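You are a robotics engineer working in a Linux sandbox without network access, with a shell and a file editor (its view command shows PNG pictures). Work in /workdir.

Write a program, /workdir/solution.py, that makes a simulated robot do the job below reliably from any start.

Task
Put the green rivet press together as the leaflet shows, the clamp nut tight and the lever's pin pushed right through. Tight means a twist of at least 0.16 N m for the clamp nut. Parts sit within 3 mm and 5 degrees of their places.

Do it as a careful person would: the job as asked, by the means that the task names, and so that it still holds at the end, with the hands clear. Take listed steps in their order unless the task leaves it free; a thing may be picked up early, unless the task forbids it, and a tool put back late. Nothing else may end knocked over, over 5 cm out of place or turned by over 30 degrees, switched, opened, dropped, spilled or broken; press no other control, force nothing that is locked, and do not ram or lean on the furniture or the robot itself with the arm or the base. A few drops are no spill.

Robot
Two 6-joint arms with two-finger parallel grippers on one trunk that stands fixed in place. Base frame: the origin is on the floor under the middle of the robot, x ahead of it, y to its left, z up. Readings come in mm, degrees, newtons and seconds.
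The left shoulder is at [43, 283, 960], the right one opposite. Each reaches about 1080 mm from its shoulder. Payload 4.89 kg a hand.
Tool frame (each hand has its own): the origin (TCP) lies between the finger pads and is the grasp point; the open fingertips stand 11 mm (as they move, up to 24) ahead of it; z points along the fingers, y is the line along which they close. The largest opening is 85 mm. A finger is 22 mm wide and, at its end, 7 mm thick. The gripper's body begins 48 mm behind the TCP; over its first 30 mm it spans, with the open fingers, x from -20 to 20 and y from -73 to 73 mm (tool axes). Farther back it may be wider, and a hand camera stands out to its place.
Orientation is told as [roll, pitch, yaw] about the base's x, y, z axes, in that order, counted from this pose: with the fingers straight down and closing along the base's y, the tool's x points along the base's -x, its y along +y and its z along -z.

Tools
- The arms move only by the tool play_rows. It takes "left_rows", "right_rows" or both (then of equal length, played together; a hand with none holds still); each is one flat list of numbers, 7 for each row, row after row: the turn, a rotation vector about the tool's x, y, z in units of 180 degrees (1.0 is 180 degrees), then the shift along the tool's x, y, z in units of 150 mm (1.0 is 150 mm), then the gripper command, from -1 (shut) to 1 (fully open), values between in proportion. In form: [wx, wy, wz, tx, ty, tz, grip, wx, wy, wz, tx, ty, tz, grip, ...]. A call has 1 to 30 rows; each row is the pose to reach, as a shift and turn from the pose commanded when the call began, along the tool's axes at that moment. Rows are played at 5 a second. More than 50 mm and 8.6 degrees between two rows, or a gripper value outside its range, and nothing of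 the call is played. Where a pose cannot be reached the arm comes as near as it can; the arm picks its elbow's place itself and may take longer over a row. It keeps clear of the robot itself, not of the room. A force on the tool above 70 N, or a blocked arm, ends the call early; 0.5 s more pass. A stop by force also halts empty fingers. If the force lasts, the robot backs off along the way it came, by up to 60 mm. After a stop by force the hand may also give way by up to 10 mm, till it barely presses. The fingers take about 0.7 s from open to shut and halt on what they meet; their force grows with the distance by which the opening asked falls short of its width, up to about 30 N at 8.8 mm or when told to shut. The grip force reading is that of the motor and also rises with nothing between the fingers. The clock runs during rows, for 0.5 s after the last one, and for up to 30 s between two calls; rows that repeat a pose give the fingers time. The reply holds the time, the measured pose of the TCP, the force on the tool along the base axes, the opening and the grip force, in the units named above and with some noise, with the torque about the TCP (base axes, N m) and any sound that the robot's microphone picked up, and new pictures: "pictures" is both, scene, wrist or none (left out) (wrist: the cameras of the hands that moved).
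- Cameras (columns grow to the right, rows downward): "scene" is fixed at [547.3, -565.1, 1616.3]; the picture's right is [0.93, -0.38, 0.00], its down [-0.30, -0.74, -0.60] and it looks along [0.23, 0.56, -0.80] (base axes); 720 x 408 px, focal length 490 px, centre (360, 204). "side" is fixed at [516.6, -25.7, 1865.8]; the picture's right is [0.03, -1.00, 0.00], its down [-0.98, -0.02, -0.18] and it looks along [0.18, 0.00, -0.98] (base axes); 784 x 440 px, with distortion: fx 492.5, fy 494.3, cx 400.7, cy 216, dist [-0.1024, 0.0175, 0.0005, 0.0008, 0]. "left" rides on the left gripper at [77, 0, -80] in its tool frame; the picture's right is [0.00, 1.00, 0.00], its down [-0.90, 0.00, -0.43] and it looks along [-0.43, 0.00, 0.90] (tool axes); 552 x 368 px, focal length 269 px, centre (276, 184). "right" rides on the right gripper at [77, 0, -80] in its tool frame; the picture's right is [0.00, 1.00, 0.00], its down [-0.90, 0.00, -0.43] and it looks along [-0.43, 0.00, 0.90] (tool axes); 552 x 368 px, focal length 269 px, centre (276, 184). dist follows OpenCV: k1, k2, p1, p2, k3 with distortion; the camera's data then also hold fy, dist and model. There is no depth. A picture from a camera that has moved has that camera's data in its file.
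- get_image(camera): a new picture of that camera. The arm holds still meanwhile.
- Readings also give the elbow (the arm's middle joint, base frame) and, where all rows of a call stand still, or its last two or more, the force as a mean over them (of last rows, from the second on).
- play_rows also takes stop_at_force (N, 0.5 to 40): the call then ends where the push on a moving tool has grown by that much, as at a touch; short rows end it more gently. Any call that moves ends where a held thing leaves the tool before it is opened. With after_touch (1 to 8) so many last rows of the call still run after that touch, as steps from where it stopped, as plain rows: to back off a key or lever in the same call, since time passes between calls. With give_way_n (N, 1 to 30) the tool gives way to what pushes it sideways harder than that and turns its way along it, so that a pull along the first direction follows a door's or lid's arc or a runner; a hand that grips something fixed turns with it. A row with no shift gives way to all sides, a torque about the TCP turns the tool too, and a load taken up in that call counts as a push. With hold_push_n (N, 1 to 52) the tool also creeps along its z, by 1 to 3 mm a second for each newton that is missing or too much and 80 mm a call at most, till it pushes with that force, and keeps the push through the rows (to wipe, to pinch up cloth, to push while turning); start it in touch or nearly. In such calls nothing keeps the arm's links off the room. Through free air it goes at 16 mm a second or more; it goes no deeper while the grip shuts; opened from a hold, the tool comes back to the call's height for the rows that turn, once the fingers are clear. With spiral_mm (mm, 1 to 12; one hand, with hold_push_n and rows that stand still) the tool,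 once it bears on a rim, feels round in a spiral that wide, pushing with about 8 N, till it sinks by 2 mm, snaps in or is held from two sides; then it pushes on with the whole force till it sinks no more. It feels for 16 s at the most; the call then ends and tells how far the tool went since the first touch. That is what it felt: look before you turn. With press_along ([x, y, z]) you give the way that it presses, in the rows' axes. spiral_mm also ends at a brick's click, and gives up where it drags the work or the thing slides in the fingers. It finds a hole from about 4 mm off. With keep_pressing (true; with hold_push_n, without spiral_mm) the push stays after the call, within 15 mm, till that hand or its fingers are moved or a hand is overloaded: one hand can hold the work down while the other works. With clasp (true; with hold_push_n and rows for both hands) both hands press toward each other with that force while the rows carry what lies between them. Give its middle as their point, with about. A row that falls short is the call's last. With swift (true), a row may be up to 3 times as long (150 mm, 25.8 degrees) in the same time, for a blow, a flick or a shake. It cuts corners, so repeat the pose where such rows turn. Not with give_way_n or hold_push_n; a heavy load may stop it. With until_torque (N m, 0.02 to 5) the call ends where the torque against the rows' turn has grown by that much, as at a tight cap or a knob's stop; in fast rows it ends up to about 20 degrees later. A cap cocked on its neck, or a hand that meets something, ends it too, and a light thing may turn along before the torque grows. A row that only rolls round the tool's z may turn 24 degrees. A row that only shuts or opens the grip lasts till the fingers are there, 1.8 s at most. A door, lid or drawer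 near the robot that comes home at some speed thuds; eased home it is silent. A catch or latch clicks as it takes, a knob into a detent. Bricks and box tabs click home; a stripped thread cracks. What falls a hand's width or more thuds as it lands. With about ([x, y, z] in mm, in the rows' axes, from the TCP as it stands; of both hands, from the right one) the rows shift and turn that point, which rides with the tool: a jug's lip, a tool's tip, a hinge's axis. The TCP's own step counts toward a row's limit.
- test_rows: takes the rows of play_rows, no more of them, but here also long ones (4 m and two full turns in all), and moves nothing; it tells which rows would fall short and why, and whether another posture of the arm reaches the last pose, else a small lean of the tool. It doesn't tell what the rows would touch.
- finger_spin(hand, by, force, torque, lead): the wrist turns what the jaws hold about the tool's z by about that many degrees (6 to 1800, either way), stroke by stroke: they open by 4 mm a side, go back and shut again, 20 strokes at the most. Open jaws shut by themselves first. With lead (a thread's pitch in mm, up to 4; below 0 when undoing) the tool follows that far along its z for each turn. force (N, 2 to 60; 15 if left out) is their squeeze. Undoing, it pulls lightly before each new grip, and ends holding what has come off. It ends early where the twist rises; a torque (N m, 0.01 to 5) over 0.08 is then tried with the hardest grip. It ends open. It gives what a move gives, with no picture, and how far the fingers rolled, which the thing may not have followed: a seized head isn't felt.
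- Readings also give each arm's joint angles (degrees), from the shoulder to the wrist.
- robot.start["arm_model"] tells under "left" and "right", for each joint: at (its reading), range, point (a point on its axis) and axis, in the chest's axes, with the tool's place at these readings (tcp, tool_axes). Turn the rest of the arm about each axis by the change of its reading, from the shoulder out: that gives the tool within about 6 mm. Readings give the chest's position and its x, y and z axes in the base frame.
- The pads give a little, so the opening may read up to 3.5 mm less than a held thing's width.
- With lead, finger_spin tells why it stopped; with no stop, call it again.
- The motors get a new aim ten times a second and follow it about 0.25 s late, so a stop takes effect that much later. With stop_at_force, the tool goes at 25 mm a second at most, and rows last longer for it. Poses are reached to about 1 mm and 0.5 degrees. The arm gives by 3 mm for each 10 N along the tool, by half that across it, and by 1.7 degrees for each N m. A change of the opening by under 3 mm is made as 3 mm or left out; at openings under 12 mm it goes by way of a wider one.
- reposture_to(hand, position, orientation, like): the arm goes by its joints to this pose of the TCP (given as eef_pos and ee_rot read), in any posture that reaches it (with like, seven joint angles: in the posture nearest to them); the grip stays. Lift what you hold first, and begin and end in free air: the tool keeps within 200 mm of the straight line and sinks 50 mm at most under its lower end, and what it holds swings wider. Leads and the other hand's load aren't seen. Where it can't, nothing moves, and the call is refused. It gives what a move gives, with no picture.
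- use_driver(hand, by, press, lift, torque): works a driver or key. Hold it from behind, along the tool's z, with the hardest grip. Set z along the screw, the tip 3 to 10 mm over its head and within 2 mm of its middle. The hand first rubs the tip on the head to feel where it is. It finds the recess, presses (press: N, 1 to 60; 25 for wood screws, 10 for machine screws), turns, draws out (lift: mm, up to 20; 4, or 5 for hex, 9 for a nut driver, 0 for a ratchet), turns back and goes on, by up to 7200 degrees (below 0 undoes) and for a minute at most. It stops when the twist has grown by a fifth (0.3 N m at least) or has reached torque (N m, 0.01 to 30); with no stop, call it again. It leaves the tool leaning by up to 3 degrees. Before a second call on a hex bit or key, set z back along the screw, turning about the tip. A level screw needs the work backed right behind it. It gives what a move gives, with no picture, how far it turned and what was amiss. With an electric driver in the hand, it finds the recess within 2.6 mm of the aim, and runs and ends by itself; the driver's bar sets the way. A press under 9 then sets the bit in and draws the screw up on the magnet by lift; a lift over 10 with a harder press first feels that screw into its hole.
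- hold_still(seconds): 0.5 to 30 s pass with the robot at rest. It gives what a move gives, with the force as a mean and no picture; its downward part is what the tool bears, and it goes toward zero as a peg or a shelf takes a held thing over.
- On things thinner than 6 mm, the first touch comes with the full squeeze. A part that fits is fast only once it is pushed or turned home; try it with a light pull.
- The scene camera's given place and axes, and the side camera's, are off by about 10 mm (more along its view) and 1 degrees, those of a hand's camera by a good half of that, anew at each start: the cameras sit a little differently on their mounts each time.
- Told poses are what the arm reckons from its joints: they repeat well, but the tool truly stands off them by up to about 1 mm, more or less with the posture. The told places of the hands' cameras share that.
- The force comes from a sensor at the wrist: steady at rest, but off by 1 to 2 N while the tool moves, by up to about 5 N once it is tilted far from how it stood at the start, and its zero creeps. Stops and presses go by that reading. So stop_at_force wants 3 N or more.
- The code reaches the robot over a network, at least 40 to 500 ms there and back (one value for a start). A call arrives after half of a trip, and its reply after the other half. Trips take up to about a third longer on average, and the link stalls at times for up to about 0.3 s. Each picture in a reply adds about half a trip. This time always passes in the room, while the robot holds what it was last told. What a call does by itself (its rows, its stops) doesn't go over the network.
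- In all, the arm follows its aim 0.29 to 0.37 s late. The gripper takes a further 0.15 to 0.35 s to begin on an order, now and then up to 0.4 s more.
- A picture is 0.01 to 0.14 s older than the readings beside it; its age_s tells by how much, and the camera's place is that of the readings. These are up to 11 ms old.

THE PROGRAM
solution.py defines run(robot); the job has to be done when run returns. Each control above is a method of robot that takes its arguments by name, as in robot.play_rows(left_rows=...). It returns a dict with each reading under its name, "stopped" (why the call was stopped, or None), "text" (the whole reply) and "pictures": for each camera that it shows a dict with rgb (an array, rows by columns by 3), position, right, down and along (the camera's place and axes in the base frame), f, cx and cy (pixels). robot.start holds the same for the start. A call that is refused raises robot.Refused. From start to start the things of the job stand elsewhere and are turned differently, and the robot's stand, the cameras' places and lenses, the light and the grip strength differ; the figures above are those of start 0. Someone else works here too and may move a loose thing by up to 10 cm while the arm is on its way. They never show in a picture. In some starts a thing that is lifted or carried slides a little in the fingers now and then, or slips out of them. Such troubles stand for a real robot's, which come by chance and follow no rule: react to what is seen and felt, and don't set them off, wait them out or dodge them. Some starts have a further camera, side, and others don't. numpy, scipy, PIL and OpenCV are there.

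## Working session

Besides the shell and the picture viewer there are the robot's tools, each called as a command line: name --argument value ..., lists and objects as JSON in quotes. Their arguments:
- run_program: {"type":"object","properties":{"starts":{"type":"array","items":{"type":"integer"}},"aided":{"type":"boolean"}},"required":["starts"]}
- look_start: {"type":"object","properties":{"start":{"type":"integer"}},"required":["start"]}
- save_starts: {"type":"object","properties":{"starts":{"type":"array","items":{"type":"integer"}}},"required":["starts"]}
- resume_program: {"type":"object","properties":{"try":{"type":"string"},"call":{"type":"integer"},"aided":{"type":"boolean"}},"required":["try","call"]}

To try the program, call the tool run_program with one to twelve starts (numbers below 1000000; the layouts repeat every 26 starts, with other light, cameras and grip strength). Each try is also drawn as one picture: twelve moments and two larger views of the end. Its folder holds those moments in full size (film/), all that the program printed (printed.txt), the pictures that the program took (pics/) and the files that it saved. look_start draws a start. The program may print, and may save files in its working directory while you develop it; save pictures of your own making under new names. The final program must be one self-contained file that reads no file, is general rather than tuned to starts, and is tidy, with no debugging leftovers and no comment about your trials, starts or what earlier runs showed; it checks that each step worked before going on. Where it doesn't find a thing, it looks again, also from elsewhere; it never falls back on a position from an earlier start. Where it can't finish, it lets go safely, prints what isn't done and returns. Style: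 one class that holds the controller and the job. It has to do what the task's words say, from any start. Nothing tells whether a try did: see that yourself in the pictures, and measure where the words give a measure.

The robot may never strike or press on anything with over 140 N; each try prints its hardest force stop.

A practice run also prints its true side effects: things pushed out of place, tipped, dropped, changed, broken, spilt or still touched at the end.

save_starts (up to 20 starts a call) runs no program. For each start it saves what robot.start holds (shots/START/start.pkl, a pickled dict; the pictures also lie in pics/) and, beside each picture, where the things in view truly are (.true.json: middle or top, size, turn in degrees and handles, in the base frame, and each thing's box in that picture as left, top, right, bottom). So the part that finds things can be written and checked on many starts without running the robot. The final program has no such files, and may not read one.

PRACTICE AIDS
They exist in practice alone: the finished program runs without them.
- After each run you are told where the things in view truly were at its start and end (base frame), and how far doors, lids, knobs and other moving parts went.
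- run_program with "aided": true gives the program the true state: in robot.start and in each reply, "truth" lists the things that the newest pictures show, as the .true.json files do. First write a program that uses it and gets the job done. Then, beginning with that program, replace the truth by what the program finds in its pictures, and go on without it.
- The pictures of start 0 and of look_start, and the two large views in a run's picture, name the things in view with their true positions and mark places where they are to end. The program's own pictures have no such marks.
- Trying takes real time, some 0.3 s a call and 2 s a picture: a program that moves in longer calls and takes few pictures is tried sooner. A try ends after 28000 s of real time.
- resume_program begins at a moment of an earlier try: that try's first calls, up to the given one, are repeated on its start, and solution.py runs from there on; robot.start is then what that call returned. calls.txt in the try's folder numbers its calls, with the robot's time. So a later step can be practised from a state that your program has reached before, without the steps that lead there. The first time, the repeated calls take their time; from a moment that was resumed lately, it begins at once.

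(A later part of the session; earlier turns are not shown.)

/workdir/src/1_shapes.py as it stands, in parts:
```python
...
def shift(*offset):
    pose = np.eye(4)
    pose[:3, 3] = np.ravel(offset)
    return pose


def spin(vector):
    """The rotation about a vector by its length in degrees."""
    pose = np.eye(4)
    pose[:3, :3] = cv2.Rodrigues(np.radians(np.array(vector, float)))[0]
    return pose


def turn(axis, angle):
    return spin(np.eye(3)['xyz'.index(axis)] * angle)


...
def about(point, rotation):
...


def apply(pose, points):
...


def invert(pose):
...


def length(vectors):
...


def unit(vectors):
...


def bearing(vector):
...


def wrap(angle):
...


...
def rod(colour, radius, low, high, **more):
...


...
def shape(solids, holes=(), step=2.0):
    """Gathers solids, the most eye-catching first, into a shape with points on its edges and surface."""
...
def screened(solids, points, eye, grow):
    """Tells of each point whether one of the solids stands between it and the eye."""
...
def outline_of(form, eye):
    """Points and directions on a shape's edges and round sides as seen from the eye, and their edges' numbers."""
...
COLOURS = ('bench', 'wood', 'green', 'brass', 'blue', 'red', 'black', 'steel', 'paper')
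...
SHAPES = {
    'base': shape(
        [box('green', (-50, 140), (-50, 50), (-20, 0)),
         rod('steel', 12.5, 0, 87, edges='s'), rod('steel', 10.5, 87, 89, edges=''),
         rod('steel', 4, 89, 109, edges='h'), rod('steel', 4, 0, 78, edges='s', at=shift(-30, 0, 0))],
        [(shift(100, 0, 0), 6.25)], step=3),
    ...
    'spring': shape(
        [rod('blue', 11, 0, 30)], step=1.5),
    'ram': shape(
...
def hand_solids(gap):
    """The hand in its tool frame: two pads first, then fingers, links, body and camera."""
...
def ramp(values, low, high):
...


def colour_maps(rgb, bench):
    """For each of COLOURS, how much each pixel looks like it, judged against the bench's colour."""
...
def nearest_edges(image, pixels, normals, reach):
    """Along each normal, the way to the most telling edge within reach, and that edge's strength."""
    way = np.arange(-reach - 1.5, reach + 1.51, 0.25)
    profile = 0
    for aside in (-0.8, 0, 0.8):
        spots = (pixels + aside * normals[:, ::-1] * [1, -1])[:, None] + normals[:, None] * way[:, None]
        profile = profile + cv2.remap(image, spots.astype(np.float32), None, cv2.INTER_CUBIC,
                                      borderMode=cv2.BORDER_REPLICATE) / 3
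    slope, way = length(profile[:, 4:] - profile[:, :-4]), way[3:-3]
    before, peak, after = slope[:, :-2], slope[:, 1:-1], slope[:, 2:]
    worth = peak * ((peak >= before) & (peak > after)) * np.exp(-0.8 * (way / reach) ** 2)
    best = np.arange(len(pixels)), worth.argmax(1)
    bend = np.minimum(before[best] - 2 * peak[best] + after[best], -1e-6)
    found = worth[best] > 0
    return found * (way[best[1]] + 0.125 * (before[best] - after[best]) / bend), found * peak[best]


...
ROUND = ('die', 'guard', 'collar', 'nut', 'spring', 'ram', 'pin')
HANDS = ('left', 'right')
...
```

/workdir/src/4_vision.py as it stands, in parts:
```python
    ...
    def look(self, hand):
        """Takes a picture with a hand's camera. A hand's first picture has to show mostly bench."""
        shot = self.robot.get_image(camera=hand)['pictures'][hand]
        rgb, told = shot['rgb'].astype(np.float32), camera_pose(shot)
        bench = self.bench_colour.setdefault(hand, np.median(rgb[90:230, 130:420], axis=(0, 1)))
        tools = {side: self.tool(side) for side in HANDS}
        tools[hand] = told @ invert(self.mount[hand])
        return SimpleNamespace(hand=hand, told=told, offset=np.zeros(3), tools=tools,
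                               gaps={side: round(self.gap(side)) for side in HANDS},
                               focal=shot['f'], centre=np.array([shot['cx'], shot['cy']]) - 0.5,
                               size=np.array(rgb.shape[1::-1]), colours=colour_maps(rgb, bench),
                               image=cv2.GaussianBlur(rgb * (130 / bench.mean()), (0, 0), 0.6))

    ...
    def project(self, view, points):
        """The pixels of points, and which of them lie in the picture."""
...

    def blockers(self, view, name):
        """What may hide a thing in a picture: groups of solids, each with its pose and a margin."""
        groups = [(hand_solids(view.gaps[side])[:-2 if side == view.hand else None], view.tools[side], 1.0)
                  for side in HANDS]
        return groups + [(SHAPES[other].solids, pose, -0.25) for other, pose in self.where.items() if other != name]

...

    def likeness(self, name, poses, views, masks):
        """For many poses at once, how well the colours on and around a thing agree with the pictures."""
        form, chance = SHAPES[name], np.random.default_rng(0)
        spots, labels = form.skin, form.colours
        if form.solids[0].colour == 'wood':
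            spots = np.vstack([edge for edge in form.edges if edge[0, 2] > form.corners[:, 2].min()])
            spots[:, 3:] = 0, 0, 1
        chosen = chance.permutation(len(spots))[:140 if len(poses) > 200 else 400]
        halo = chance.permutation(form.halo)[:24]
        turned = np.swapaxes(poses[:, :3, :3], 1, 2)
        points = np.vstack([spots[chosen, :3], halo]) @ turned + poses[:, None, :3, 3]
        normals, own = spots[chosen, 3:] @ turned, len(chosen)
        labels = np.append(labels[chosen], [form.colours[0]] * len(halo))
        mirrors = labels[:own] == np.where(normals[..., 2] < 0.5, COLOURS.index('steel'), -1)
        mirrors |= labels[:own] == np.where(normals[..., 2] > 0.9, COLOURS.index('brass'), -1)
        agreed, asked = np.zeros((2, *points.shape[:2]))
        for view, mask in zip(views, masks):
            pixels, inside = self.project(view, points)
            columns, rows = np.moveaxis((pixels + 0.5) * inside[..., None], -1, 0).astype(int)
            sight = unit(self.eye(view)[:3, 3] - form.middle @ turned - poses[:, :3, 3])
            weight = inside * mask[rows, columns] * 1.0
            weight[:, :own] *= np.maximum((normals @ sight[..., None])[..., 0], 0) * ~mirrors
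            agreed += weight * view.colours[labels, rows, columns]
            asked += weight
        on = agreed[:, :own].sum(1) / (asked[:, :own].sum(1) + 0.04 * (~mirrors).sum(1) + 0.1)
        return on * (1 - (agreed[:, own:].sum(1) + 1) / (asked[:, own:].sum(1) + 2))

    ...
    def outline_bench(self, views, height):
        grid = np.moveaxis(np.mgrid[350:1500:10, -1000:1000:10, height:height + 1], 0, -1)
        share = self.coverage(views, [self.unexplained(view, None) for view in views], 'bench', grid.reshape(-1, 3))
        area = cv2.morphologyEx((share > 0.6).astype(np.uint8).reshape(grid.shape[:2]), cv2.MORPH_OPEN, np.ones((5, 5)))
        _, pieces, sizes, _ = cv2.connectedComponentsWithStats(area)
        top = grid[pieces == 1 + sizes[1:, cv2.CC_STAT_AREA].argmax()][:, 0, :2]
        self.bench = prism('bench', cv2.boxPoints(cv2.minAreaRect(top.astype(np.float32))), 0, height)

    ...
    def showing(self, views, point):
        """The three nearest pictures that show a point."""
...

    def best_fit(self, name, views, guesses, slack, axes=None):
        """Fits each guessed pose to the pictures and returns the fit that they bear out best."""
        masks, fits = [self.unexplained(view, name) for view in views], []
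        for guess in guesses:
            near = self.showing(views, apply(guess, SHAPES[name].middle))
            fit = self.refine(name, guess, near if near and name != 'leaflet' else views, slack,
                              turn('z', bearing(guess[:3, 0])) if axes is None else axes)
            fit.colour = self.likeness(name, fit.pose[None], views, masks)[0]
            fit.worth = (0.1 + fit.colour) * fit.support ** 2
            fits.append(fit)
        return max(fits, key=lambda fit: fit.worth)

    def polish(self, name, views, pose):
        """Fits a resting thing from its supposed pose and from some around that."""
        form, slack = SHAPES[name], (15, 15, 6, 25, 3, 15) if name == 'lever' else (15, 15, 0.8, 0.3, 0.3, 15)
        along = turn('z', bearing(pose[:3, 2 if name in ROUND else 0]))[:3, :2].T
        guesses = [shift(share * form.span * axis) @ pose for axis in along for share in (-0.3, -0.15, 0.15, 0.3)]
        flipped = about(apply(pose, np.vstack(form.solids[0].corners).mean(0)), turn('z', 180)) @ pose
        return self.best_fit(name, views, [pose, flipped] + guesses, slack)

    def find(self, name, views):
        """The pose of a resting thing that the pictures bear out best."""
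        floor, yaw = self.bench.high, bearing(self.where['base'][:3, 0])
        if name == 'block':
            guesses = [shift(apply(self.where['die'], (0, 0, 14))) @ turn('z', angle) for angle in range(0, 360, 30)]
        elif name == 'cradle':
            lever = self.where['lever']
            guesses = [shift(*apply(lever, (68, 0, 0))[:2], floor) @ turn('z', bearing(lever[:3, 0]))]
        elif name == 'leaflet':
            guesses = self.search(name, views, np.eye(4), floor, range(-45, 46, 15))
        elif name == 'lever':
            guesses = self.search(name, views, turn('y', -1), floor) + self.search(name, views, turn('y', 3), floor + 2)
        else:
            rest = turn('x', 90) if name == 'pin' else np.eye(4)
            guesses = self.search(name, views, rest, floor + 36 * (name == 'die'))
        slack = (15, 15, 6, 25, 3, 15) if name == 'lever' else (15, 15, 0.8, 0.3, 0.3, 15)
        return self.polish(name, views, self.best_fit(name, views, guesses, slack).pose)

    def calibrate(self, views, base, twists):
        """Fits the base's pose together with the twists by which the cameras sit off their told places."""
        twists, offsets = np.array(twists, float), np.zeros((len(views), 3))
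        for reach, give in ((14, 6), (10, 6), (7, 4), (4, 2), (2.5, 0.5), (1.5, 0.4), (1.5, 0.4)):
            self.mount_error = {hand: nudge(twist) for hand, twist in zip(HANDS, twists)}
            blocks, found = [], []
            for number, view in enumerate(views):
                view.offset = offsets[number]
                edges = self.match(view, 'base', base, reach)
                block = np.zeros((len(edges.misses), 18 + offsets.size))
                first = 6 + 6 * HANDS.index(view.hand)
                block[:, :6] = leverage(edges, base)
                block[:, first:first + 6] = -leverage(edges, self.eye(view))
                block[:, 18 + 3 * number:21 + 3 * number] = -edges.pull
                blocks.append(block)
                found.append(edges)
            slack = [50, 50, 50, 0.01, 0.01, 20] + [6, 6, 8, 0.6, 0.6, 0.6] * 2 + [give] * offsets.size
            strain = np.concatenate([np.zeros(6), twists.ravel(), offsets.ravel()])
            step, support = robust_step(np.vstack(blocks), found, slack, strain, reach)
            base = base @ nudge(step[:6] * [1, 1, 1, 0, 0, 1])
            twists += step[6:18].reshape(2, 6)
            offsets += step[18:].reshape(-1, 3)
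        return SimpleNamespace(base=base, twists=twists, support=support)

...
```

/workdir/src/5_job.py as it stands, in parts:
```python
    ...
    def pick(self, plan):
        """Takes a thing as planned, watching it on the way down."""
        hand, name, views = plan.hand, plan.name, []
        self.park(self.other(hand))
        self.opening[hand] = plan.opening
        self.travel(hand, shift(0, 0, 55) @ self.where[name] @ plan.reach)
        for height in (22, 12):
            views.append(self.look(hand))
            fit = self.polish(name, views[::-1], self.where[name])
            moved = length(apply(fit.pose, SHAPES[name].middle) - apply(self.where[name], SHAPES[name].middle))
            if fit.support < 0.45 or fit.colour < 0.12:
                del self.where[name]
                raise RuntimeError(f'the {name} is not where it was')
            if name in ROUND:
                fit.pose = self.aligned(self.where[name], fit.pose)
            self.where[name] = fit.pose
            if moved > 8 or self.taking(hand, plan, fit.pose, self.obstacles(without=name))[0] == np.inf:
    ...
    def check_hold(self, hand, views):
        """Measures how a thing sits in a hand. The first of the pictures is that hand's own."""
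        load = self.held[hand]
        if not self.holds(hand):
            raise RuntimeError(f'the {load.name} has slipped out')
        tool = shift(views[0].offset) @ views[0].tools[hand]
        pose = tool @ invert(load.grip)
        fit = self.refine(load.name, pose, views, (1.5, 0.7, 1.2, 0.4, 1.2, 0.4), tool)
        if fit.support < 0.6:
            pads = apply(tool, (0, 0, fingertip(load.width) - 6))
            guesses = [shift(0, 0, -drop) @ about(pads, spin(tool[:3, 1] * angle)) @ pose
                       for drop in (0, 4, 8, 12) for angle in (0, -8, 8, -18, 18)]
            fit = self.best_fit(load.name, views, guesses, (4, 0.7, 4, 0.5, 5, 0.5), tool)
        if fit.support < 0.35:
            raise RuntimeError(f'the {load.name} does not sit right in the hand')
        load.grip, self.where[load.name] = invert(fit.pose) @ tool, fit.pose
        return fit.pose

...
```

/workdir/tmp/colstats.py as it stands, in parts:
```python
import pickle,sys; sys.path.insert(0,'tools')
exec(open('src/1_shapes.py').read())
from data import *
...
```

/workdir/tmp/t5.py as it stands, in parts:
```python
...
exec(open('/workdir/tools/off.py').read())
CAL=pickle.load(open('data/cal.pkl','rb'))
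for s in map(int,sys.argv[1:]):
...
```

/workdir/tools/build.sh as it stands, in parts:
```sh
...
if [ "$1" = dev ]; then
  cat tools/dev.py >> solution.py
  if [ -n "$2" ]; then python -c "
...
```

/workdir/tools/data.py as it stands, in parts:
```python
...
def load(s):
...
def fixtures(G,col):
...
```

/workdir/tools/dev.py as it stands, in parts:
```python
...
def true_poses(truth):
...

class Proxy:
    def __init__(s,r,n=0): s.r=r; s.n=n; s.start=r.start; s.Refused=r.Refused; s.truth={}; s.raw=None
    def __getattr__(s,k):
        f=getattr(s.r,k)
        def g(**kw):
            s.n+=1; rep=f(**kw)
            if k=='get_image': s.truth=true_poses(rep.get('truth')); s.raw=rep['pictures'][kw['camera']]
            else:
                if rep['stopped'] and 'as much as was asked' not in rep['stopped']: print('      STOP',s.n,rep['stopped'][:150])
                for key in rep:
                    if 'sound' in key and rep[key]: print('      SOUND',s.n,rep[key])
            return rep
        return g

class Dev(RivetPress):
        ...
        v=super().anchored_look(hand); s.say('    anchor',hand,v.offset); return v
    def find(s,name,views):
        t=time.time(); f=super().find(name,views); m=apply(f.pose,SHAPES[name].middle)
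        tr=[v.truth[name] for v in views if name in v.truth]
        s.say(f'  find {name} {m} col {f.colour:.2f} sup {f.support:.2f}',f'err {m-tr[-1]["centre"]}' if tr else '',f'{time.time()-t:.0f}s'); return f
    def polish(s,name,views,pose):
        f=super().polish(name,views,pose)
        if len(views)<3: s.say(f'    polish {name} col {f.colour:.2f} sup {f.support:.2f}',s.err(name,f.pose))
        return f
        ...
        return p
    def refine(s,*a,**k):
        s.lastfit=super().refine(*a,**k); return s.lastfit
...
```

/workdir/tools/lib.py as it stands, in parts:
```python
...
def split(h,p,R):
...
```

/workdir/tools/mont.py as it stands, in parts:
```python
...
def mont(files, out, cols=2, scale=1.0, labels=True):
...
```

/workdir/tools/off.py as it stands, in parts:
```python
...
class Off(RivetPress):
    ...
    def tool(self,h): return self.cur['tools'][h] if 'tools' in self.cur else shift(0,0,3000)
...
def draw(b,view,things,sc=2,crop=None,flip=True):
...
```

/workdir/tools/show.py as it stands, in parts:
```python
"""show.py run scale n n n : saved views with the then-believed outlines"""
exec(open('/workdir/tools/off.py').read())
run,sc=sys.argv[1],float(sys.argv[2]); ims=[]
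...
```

View /workdir/tmp/m.png

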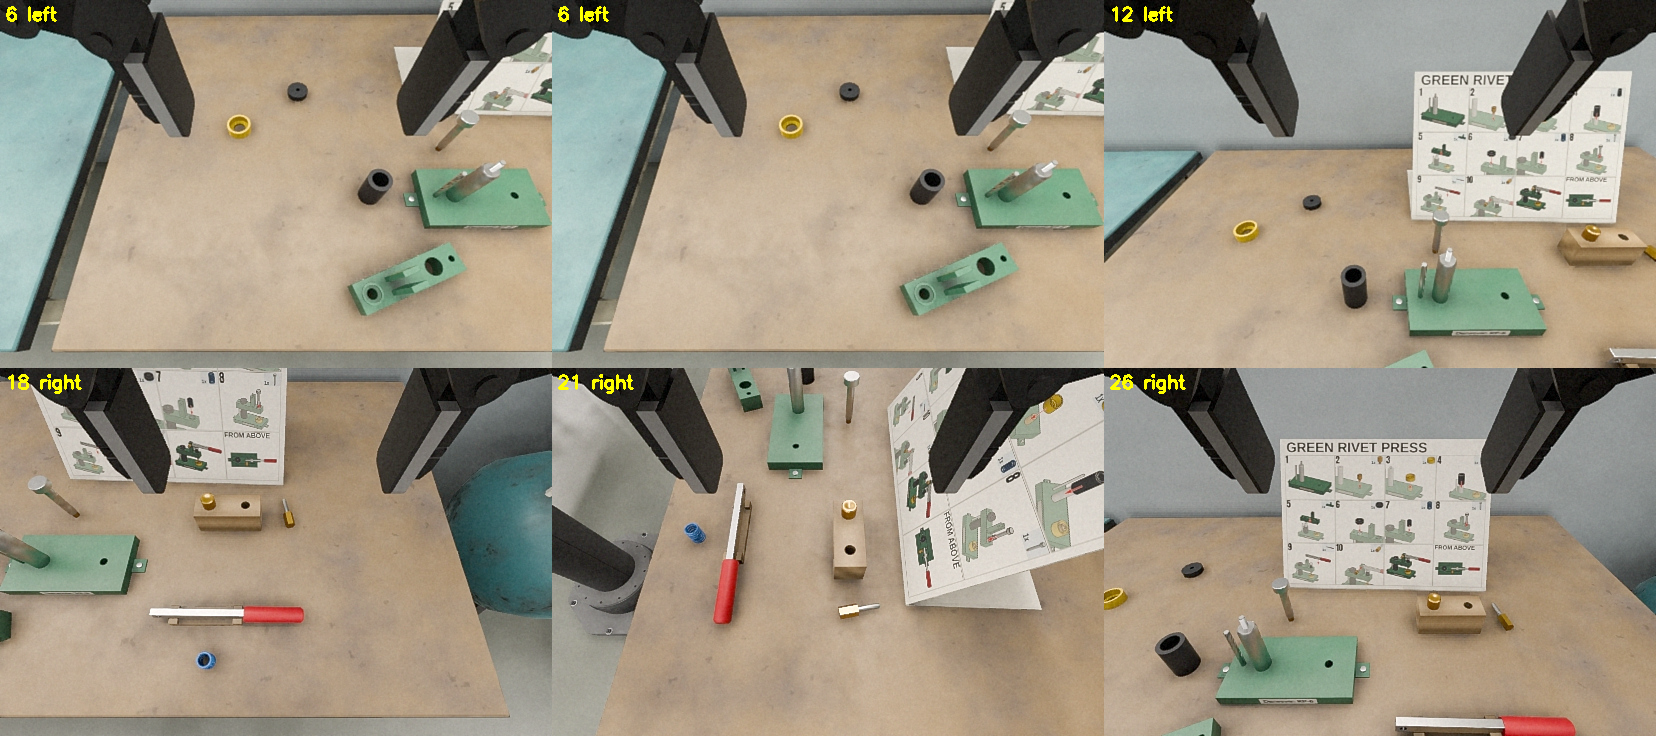

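```bash
cd /workdir && python - <<'E'
s=open('src/4_vision.py').read()
i=s.index('    def blockers'); j=s.index('    def refine')
s=s[:i]+'''    def blockers(self, view, names):
        """The hands and these things as groups of solids, each with its pose and a margin."""
        groups = [(hand_solids(view.gaps[side])[:-2 if side == view.hand else None], view.tools[side], 1.0)
                  for side in HANDS]
        return groups + [(SHAPES[name].solids, self.where[name], -0.25) for name in names]

    def in_sight(self, view, name, pose, points, own=True):
        eye = self.eye(view)[:3, 3]
        seen = self.project(view, points)[1]
        groups = self.blockers(view, set(self.where) - {name}) + own * [(SHAPES[name].solids, pose, -0.25)]
        for solids, frame, margin in groups:
            back = invert(frame)
            seen[seen] = ~screened(solids, apply(back, points[seen]), apply(back, eye), margin)
        return seen

    def unexplained(self, view, name=None):
        """The pixels that show neither a hand nor a known thing that might be taken for this one."""
        colour = name and SHAPES[name].solids[0].colour
        alike = {colour, 'paper', 'wood' if name != 'die' else None}
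        others = [other for other in self.where
                  if other != name and alike & {solid.colour for solid in SHAPES[other].solids}]
        free = np.ones(view.size[::-1], np.uint8)
        for solids, frame, _ in self.blockers(view, others):
            for solid in solids:
                corners = apply(frame, np.vstack(solid.corners))
                if apply(invert(self.eye(view)), corners)[:, 2].min() > 5:
                    cv2.fillConvexPoly(free, cv2.convexHull(self.project(view, corners)[0].astype(np.int32)), 0)
        return cv2.erode(free, np.ones((4, 4), np.uint8))

    def visible_edges(self, view, name, pose):
        """Points on the edges of a thing that a picture should show distinctly, with pixels and normals."""
        points, directions, numbers = outline_of(SHAPES[name], apply(invert(pose), self.eye(view)[:3, 3]))
        points, directions = apply(pose, points), directions @ pose[:3, :3].T
        keep = self.in_sight(view, name, pose, points)
        points, numbers = points[keep], numbers[keep]
        pixels = self.project(view, points)[0]
        along = unit(self.project(view, points + 0.1 * directions[keep])[0] - pixels)
        normals = along[:, ::-1] * [1, -1]
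        one, two = cKDTree(pixels).query_pairs(6, output_type='ndarray').T
        twins = ((numbers[one] != numbers[two]) & (abs((along[one] * along[two]).sum(1)) > 0.9)
                 & (abs(((pixels[one] - pixels[two]) * normals[one]).sum(1)) < 2.5))
        keep = ~np.isin(np.arange(len(points)), [one[twins], two[twins]])
        return SimpleNamespace(points=points[keep], pixels=pixels[keep], normals=normals[keep],
                               wanted=0.08 * len(directions))

    def match(self, view, name, pose, reach):
        """Pairs the visible edges of a thing at this pose with edges in the picture."""
        edges, eye = self.visible_edges(view, name, pose), self.eye(view)
        image, colour = view.image, SHAPES[name].solids[0].colour
        if reach > 3 and colour != 'wood':
            image = np.dstack([image, 100 * view.colours[COLOURS.index(colour)]])
        edges.misses, strengths = nearest_edges(image, edges.pixels, edges.normals, reach)
        local = apply(invert(eye), edges.points)
        inward = -(edges.normals * local[:, :2]).sum(1) / local[:, 2]
        edges.pull = np.column_stack([edges.normals, inward]) * view.focal / local[:, 2:] @ eye[:3, :3].T
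        edges.weights = ramp(strengths, 4, 20)
        return edges

    def scan(self, name, views, pose, directions):
        """Slides a thing over a plane and returns the few poses at which its edges meet the most contrast."""
        offsets = np.mgrid[-16:17, -16:17].reshape(2, -1).T @ directions * 0.6 * SHAPES[name].step
        scores = np.zeros(len(offsets))
        for view in views:
            edges = self.visible_edges(view, name, pose)
            pixels, inside = self.project(view, edges.points + offsets[:, None])
            columns, rows = np.moveaxis((pixels + 0.5) * inside[..., None], -1, 0).astype(int)
            across = (view.slopes[rows, columns] @ edges.normals[:, :, None])[..., 0]
            scores += (inside * ramp(length(across), 3, 16)).sum(1)
        grid = scores.reshape(33, 33).astype(np.float32)
        peaks = np.flatnonzero(grid == cv2.dilate(grid, np.ones((3, 3))))
        return [shift(offsets[peak]) @ pose for peak in peaks[np.argsort(-scores[peaks])[:3]]]

'''+s[j:]
s=s.replace('''        tools[hand] = told @ invert(self.mount[hand])
''','''        tools[hand] = told @ invert(self.mount[hand])
        image = cv2.GaussianBlur(rgb * np.float32(130 / bench.mean()), (0, 0), 0.6)
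        slopes = np.stack([cv2.Sobel(image, -1, *order) / 8 for order in ((1, 0), (0, 1))], axis=-1)
''').replace('''                               size=np.array(rgb.shape[1::-1]), colours=colour_maps(rgb, bench),
                               image=cv2.GaussianBlur(rgb * (130 / bench.mean()), (0, 0), 0.6))''','''                               size=np.array(rgb.shape[1::-1]), colours=colour_maps(rgb, bench),
                               image=image, slopes=slopes)''')
s=s.replace('''    def likeness(self, name, poses, views, masks):
        """For many poses at once, how well the colours on and around a thing agree with the pictures."""''','''    def likeness(self, name, poses, views, masks=None):
        """How well the colours on and around a thing agree with the pictures; with masks, for many poses."""''')
s=s.replace('''        for view, mask in zip(views, masks):
            pixels, inside = self.project(view, points)
            columns, rows = np.moveaxis((pixels + 0.5) * inside[..., None], -1, 0).astype(int)
            sight = unit(self.eye(view)[:3, 3] - form.middle @ turned - poses[:, :3, 3])
            weight = inside * mask[rows, columns] * 1.0
''','''        for number, view in enumerate(views):
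            pixels, inside = self.project(view, points)
            columns, rows = np.moveaxis((pixels + 0.5) * inside[..., None], -1, 0).astype(int)
            sight = unit(self.eye(view)[:3, 3] - form.middle @ turned - poses[:, :3, 3])
            weight = 1.0 * inside * (masks[number][rows, columns] if masks else
                                     self.in_sight(view, name, poses[0], points[0], own=False))
''')
s=s.replace("[self.unexplained(view, None) for view in views]","[self.unexplained(view) for view in views]")
i=s.index('    def best_fit'); j=s.index('    def find')
s=s[:i]+'''    def best_fit(self, name, views, guesses, slack, axes=None):
        """Fits each guessed pose to the pictures and returns the fit that they bear out best."""
        fits = []
        for guess in guesses:
            near = self.showing(views, apply(guess, SHAPES[name].middle))
            fit = self.refine(name, guess, near if near and name != 'leaflet' else views, slack,
                              turn('z', bearing(guess[:3, 0])) if axes is None else axes)
            fit.colour = self.likeness(name, fit.pose[None], views)[0]
            fit.worth = (0.1 + fit.colour) * fit.support ** 2
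            fits.append(fit)
        return max(fits, key=lambda fit: fit.worth)

    def polish(self, name, views, guesses):
        """Fits a resting thing from the guessed poses, then from likely ones around the best of them."""
        slack = (15, 15, 6, 25, 3, 15) if name == 'lever' else (15, 15, 0.8, 0.3, 0.3, 15)
        pose = self.best_fit(name, views, guesses, slack).pose
        flipped = about(apply(pose, np.vstack(SHAPES[name].solids[0].corners).mean(0)), turn('z', 180)) @ pose
        near = self.showing(views, apply(pose, SHAPES[name].middle))
        return self.best_fit(name, views, [pose, flipped] + self.scan(name, near, pose, np.eye(3)[:2]), slack)

'''+s[j:]
s=s.replace('''        slack = (15, 15, 6, 25, 3, 15) if name == 'lever' else (15, 15, 0.8, 0.3, 0.3, 15)
        return self.polish(name, views, self.best_fit(name, views, guesses, slack).pose)''','''        return self.polish(name, views, guesses)''')
open('src/4_vision.py','w').write(s)
s=open('src/1_shapes.py').read()
s=s.replace('''    way = np.arange(-reach - 1.5, reach + 1.51, 0.25)
''','''    if not len(pixels):
        return np.zeros((2, 0))
    way = np.arange(-reach - 1.5, reach + 1.51, 0.25)
''')
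open('src/1_shapes.py','w').write(s)
s=open('src/5_job.py').read()
s=s.replace("self.polish(name, views[::-1], self.where[name])","self.polish(name, views, [self.where[name]])")
s=s.replace('''            guesses = [shift(0, 0, -drop) @ about(pads, spin(tool[:3, 1] * angle)) @ pose
                       for drop in (0, 4, 8, 12) for angle in (0, -8, 8, -18, 18)]
''','''            guesses = [pose]
            for angle in (0, -6, 6, -14, 14, -24, 24):
                tilted = about(pads, spin(tool[:3, 1] * angle)) @ pose
                guesses += self.scan(load.name, views, tilted, tool[:3, [0, 2]].T)[:2]
''')
open('src/5_job.py','w').write(s)
s=open('tools/dev.py').read()
s=s.replace("def polish(s,name,views,pose):\n        f=super().polish(name,views,pose)","def polish(s,name,views,g):\n        f=super().polish(name,views,g)")
s=s.replace("class Proxy:","""_print=print
def print(*a,**k):
    with open('log.txt','a') as f: _print(*a,file=f)
    t=' '.join(map(str,a))
    if any(w in t for w in('END','Stopped')): _print(t[:200])

class Proxy:""")
open('tools/dev.py','w').write(s)
E
cat > tmp/t2.py <<'E'
exec(open('/workdir/tools/off.py').read())
CAL=pickle.load(open('data/cal.pkl','rb'))
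for s in map(int,sys.argv[1:]) if sys.argv[1:] else range(20):
    D=load(s); b=Off(); b.where['base'],b.mount_error,b.bench=CAL[s]
    A=[b.view(v) for v in D['views']]; cal=[v for v in A if v.tag=='cal']; V=A[:4]+cal[2::5]
    P={**fixtures(G,D['col']),**true_poses(G,[t for v in D['views'][::-1] for t in v['truth']])}; t0=time.time(); line=f'{s:2d}'
    b.where['leaflet']=P['leaflet']
    for n in 'head lever collar guard spring nut die ram pin block cradle'.split():
        V+=[v for v in A if v.tag==n]
        f=b.find(n,V)
        b.where[n]=f.pose; m=SHAPES[n].middle; e=length((apply(f.pose,m)-apply(P[n],m)))
        ax=2 if n=='pin' else 0; a=0 if n in ROUND and n!='pin' else wrap(bearing(f.pose[:3,ax])-bearing(P[n][:3,ax]))
        if n in('cradle',): a=(a+90)%180-90
        line+=f" {n[:3]} {f.colour*100:.0f}/{f.support*100:.0f}"+(f" **{e:.0f},{a:.0f}" if e>2.5 or abs(a)>3 else '')
    print(line,f'{time.time()-t0:.0f}s',flush=True)
E
export OMP_NUM_THREADS=1 OPENBLAS_NUM_THREADS=1; timeout 560 python tmp/t2.py 1 3 5 7 9 11 13 15 17 19 > tmp/o1 2>&1 & timeout 560 python tmp/t2.py 0 2 4 6 8 10 12 14 16 18 > tmp/o2 2>&1; wait; cat tmp/o1 tmp/o2 | sort -n
```

```text
 0 hea 61/75 lev 72/82 **3,-0 col 68/93 gua 57/69 **99,0 spr 58/66 nut 69/84 die 37/60 ram 53/71 pin 44/84 blo 55/77 cra 41/64 27s
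 1 hea 39/76 lev 64/70 col 61/65 gua 64/75 spr 57/50 nut 67/76 die 38/55 ram 77/77 pin 40/56 blo 54/70 cra 50/63 **4,0 27s
 2 hea 59/75 lev 78/76 col 65/85 gua 72/89 spr 51/63 nut 70/58 die 40/60 ram 69/60 pin 46/61 blo 50/56 cra 25/26 **149,-89 28s
 3 hea 59/86 lev 72/80 **5,-1 col 60/85 gua 69/89 spr 57/61 nut 79/64 die 32/43 **4,0 ram 74/76 pin 51/68 blo 52/53 cra 18/21 **57,10 28s
 4 hea 77/78 lev 80/74 **3,-0 col 60/66 gua 68/80 spr 57/48 nut 64/64 die 36/45 ram 45/72 pin 55/76 blo 52/66 cra 26/38 **95,-22 27s
 5 hea 62/89 lev 69/83 col 63/73 gua 54/35 **3,0 spr 56/67 nut 65/81 die 32/73 ram 75/64 pin 35/64 blo 54/75 cra 37/27 **81,9 27s
 6 hea 70/84 lev 62/65 col 66/79 gua 68/89 spr 63/54 nut 63/85 die 30/56 ram 66/74 pin 37/74 blo 51/61 cra 31/27 **137,-14 26s
 7 hea 65/86 lev 68/79 col 67/84 gua 64/93 spr 54/52 nut 76/77 die 41/82 ram 85/77 pin 40/78 blo 54/81 cra 37/14 **127,59 26s
 8 hea 77/87 lev 74/66 col 56/89 gua 66/94 spr 59/68 **3,0 nut 70/70 die 20/73 ram 77/80 pin 45/82 blo 50/84 cra 29/33 **99,-28 26s
 9 hea 55/80 lev 71/88 **3,-0 col 62/83 gua 69/87 spr 65/57 **3,0 nut 62/74 **3,0 die 46/53 ram 78/70 pin 35/69 blo 55/73 cra 33/25 **93,14 27s
10 hea 74/84 lev 73/84 col 62/88 gua 65/93 spr 46/52 nut 72/65 die 36/68 ram 51/76 pin 44/69 blo 57/67 cra 38/25 **17,-12 26s
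11 hea 42/80 lev 61/77 col 62/79 gua 67/88 spr 43/44 nut 63/81 die 37/71 ram 49/71 pin 41/60 blo 52/71 cra 33/33 **82,57 26s
12 hea 62/76 lev 61/77 col 66/90 gua 63/87 spr 53/50 **3,0 nut 60/64 die 23/75 ram 71/73 pin 35/66 blo 56/73 cra 32/18 **54,65 27s
13 hea 69/82 lev 72/59 col 66/93 gua 66/93 spr 64/58 nut 66/83 die 22/42 ram 66/76 pin 39/72 blo 51/68 cra 33/23 **117,67 27s
14 hea 57/78 lev 69/80 col 61/85 gua 64/92 spr 49/68 **3,0 nut 58/82 die 38/53 ram 73/78 pin 31/79 blo 50/73 cra 37/71 29s
15 hea 64/83 lev 65/80 col 64/82 gua 74/90 spr 65/54 nut 74/68 die 34/59 ram 55/73 pin 51/64 blo 51/72 cra 45/45 29s
16 hea 53/66 **3,1 lev 73/87 col 59/74 gua 62/85 spr 58/47 nut 60/65 die 39/66 ram 72/71 pin 48/80 blo 51/74 cra 32/22 **145,20 28s
17 hea 66/87 lev 72/82 col 68/85 gua 68/89 spr 63/70 **3,0 nut 71/65 die 37/70 ram 66/78 pin 55/62 blo 47/68 cra 37/64 28s
18 hea 59/84 lev 74/85 col 67/88 gua 70/90 spr 53/54 nut 71/73 die 38/63 ram 58/74 pin 52/79 blo 52/81 cra 38/27 **84,-18 28s
19 hea 48/73 lev 73/75 col 62/73 gua 65/93 spr 49/38 nut 53/76 die 24/59 ram 51/40 pin 32/62 **3,0 blo 55/59 cra 42/47 28s
```

```bash
cd /workdir && cat > tmp/t6.py <<'E'
exec(open('/workdir/tools/off.py').read())
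CAL=pickle.load(open('data/cal.pkl','rb')); ims=[]
for a in sys.argv[1:]:
    s,n=a.split(':'); s=int(s)
    D=load(s); b=Off(); b.where['base'],b.mount_error,b.bench=CAL[s]
    v=[b.view(v) for v in D['views'] if v['tag'] in('over',n)][-1]
    P={**fixtures(G,D['col']),**true_poses(G,v.truth)}; b.where.update({k:P[k] for k in P if k!='base'})
    f=b.polish(n,[v],[P[n]]); print(a,round(f.support,2),round(f.colour,2),apply(f.pose,SHAPES[n].middle)-apply(P[n],SHAPES[n].middle))
    sc=1.3 if n=='lever' else 4
    ims+=[draw(b,v,{n:f.pose},sc,400)]
mont(ims,'tmp/m.png',4)
E
python tmp/t6.py 8:spring 9:spring 17:spring 19:spring 5:guard 3:die 9:nut 19:ram 3:lever 0:lever 4:lever 19:pin
```

```text
8:spring 0.55 0.61 [ 0.8  1.2 -2. ]
9:spring 0.56 0.6 [-0.9  0.5 -1.5]
17:spring 0.84 0.65 [ 1.  -0.  -2.8]
19:spring 0.63 0.41 [ 1.7  2.6 -1.2]
5:guard 0.88 0.58 [0.5 1.2 0.9]
3:die 0.75 0.36 [-0.2  0.8 -0.7]
9:nut 0.75 0.66 [ 2.2 -0.5 -2.2]
19:ram 0.79 0.71 [ 0.5 -0.6 -0.7]
3:lever 0.81 0.42 [ 0.2 -1.3  3.9]
0:lever 0.8 0.44 [0.2 0.5 0.6]
4:lever 0.66 0.6 [ -51.2 -126.1    3.5]
19:pin 0.71 0.28 [1.4 0.2 1.3]
```

View /workdir/tmp/m.png

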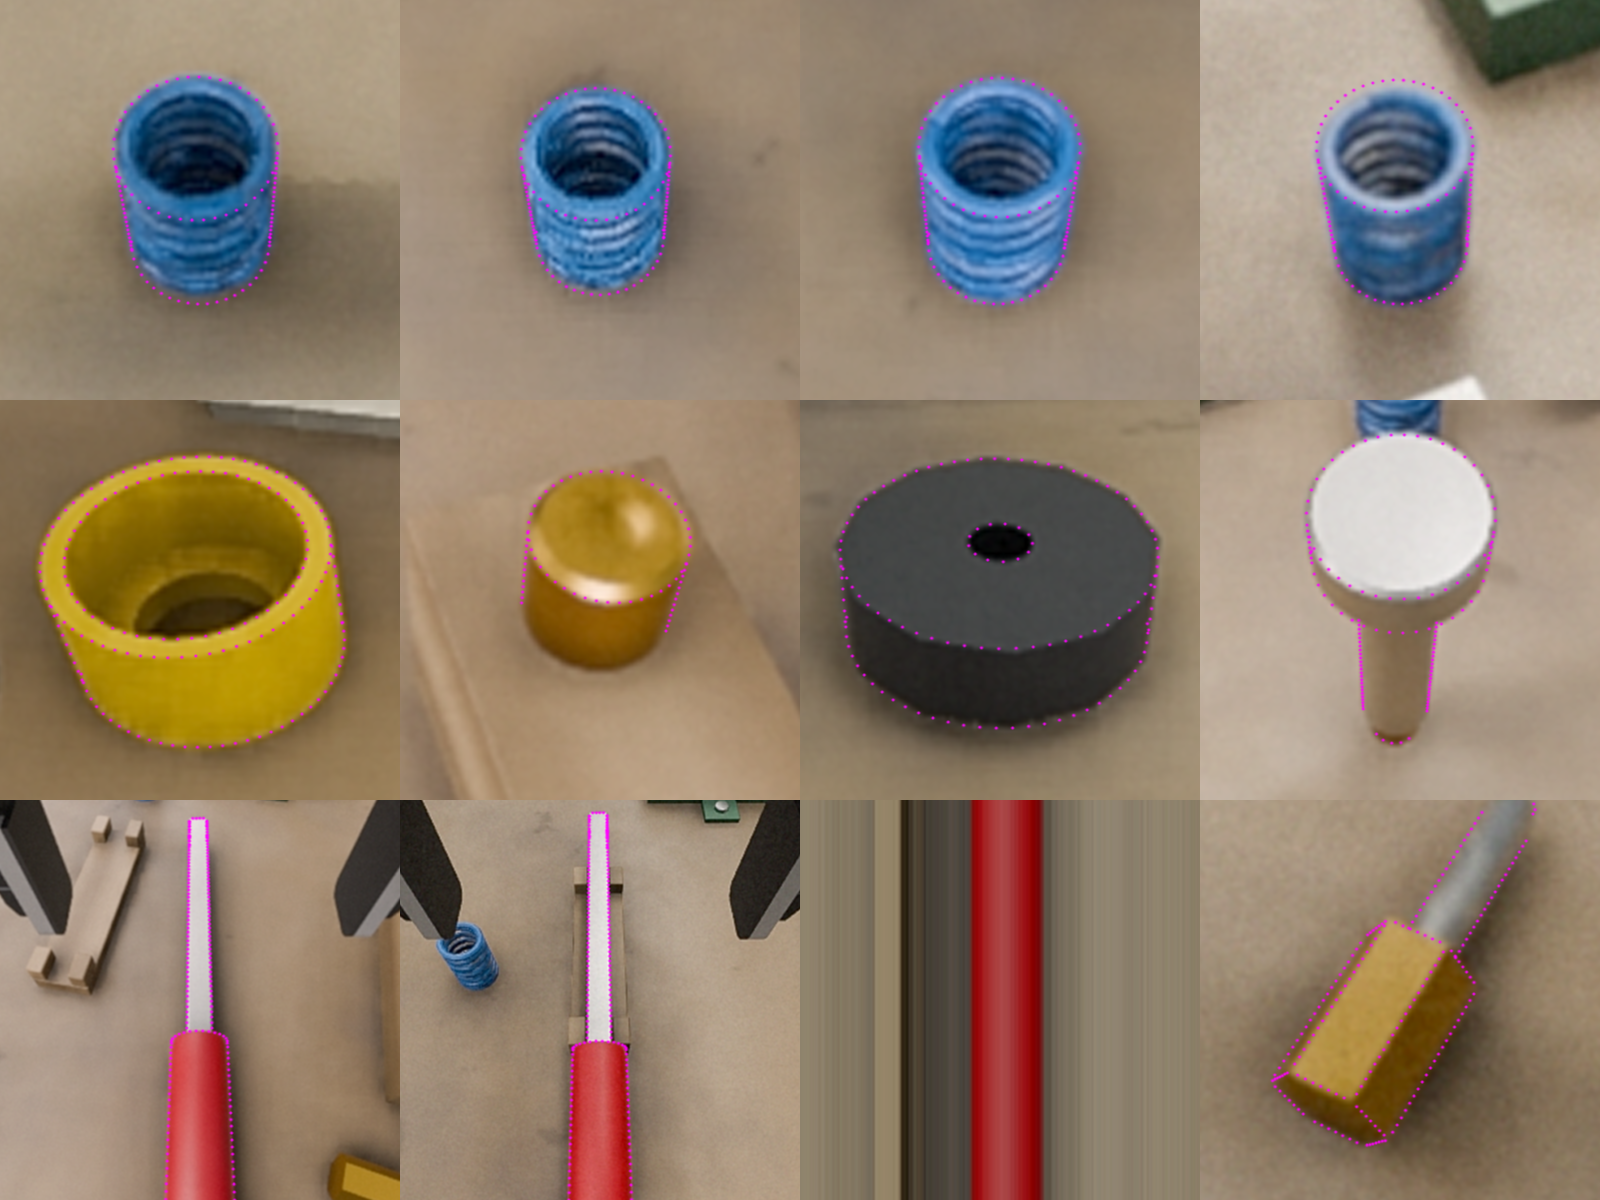

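```bash
cd /workdir && python - <<'E'
s=open('src/1_shapes.py').read()
s=s.replace("[rod('blue', 11, 0, 30)], step=1.5)","[rod('blue', 10.7, 0.8, 29.2, bore=8.2), rod('blue', 9.5, 0, 30, edges='')], step=1.5)")
open('src/1_shapes.py','w').write(s)
E
cat > tmp/t7.py <<'E'
# residual of each edge group at the z-constrained fit (mm, + = outward from the middle)
exec(open('/workdir/tools/off.py').read())
CAL=pickle.load(open('data/cal.pkl','rb')); R={}
for s in range(20):
    D=load(s); b=Off(); b.where['base'],b.mount_error,b.bench=CAL[s]; b.view(D['views'][0]); b.view(D['views'][1])
    for v in D['views']:
        n=v['tag']
        if n not in sys.argv[1:]: continue
        v=b.view(v); P={**fixtures(G,D['col']),**true_poses(G,v.truth)}
        if n not in P: continue
        b.where.update({k:P[k] for k in P if k!='base'}); m=SHAPES[n].middle; c=apply(P[n],m); ray=unit(c-b.eye(v)[:3,3]); hor=unit(ray*[1,1,0]); row=[]
        for sl in (10,.1):
            f=b.refine(n,P[n],[v],(10,10,sl,20 if n=='lever' else .1,.1,10),turn('z',bearing(P[n][:3,0]))); e=apply(f.pose,m)-c
            row+=[e@ray/length(c-b.eye(v)[:3,3])*100,e@hor,e@np.cross(hor,[0,0,1]),f.support]
        R.setdefault(n,[]).append(row)
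np.set_printoptions(precision=2)
for n,r in R.items():
    r=np.array(r); md=np.median(r,0); print(n,len(r),'free: ray% hor side sup | tight',md,'mad',1.48*np.median(abs(r-md),0),'minsup',r[:,7].min().round(2))
E
export OMP_NUM_THREADS=1 OPENBLAS_NUM_THREADS=1; python tmp/t7.py die guard collar head nut > tmp/o1 & python tmp/t7.py spring ram lever pin; wait; cat tmp/o1
```

```text
ram 20 free: ray% hor side sup | tight [ 1.33  1.   -0.18  0.76 -0.05 -0.28 -0.15  0.67] mad [0.75 0.57 0.38 0.06 0.09 0.42 0.38 0.07] minsup 0.48
spring 20 free: ray% hor side sup | tight [ 0.33  0.55 -0.05  0.72  0.16  0.48 -0.05  0.7 ] mad [0.9  0.89 0.4  0.06 0.21 0.77 0.4  0.07] minsup 0.5
lever 20 free: ray% hor side sup | tight [-0.22 -0.14  0.04  0.78 -0.05 -0.2  -0.05  0.78] mad [1.   1.27 0.4  0.04 0.17 0.65 0.39 0.04] minsup 0.46
pin 20 free: ray% hor side sup | tight [ 0.68  0.57 -0.21  0.72  0.07  0.24 -0.13  0.7 ] mad [0.95 0.65 0.49 0.05 0.11 0.4  0.38 0.07] minsup 0.54
guard 20 free: ray% hor side sup | tight [-0.28  0.15 -0.07  0.87  0.11  0.45 -0.04  0.87] mad [0.45 0.66 0.75 0.01 0.16 0.64 0.75 0.01] minsup 0.81
collar 20 free: ray% hor side sup | tight [ 0.12  0.43 -0.17  0.86  0.05  0.23 -0.18  0.86] mad [0.47 0.77 0.73 0.02 0.14 0.67 0.72 0.02] minsup 0.74
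head 20 free: ray% hor side sup | tight [-0.09 -0.21  0.06  0.77 -0.05 -0.11  0.04  0.76] mad [0.33 0.68 0.6  0.07 0.13 0.75 0.57 0.06] minsup 0.68
nut 20 free: ray% hor side sup | tight [0.96 1.13 0.03 0.78 0.17 0.46 0.02 0.75] mad [0.53 0.82 0.52 0.04 0.22 0.64 0.52 0.08] minsup 0.56
die 20 free: ray% hor side sup | tight [ 2.05  1.34 -0.06  0.69 -0.05 -0.17 -0.06  0.52] mad [1.8  1.68 0.39 0.06 0.13 0.43 0.35 0.08] minsup 0.33
```

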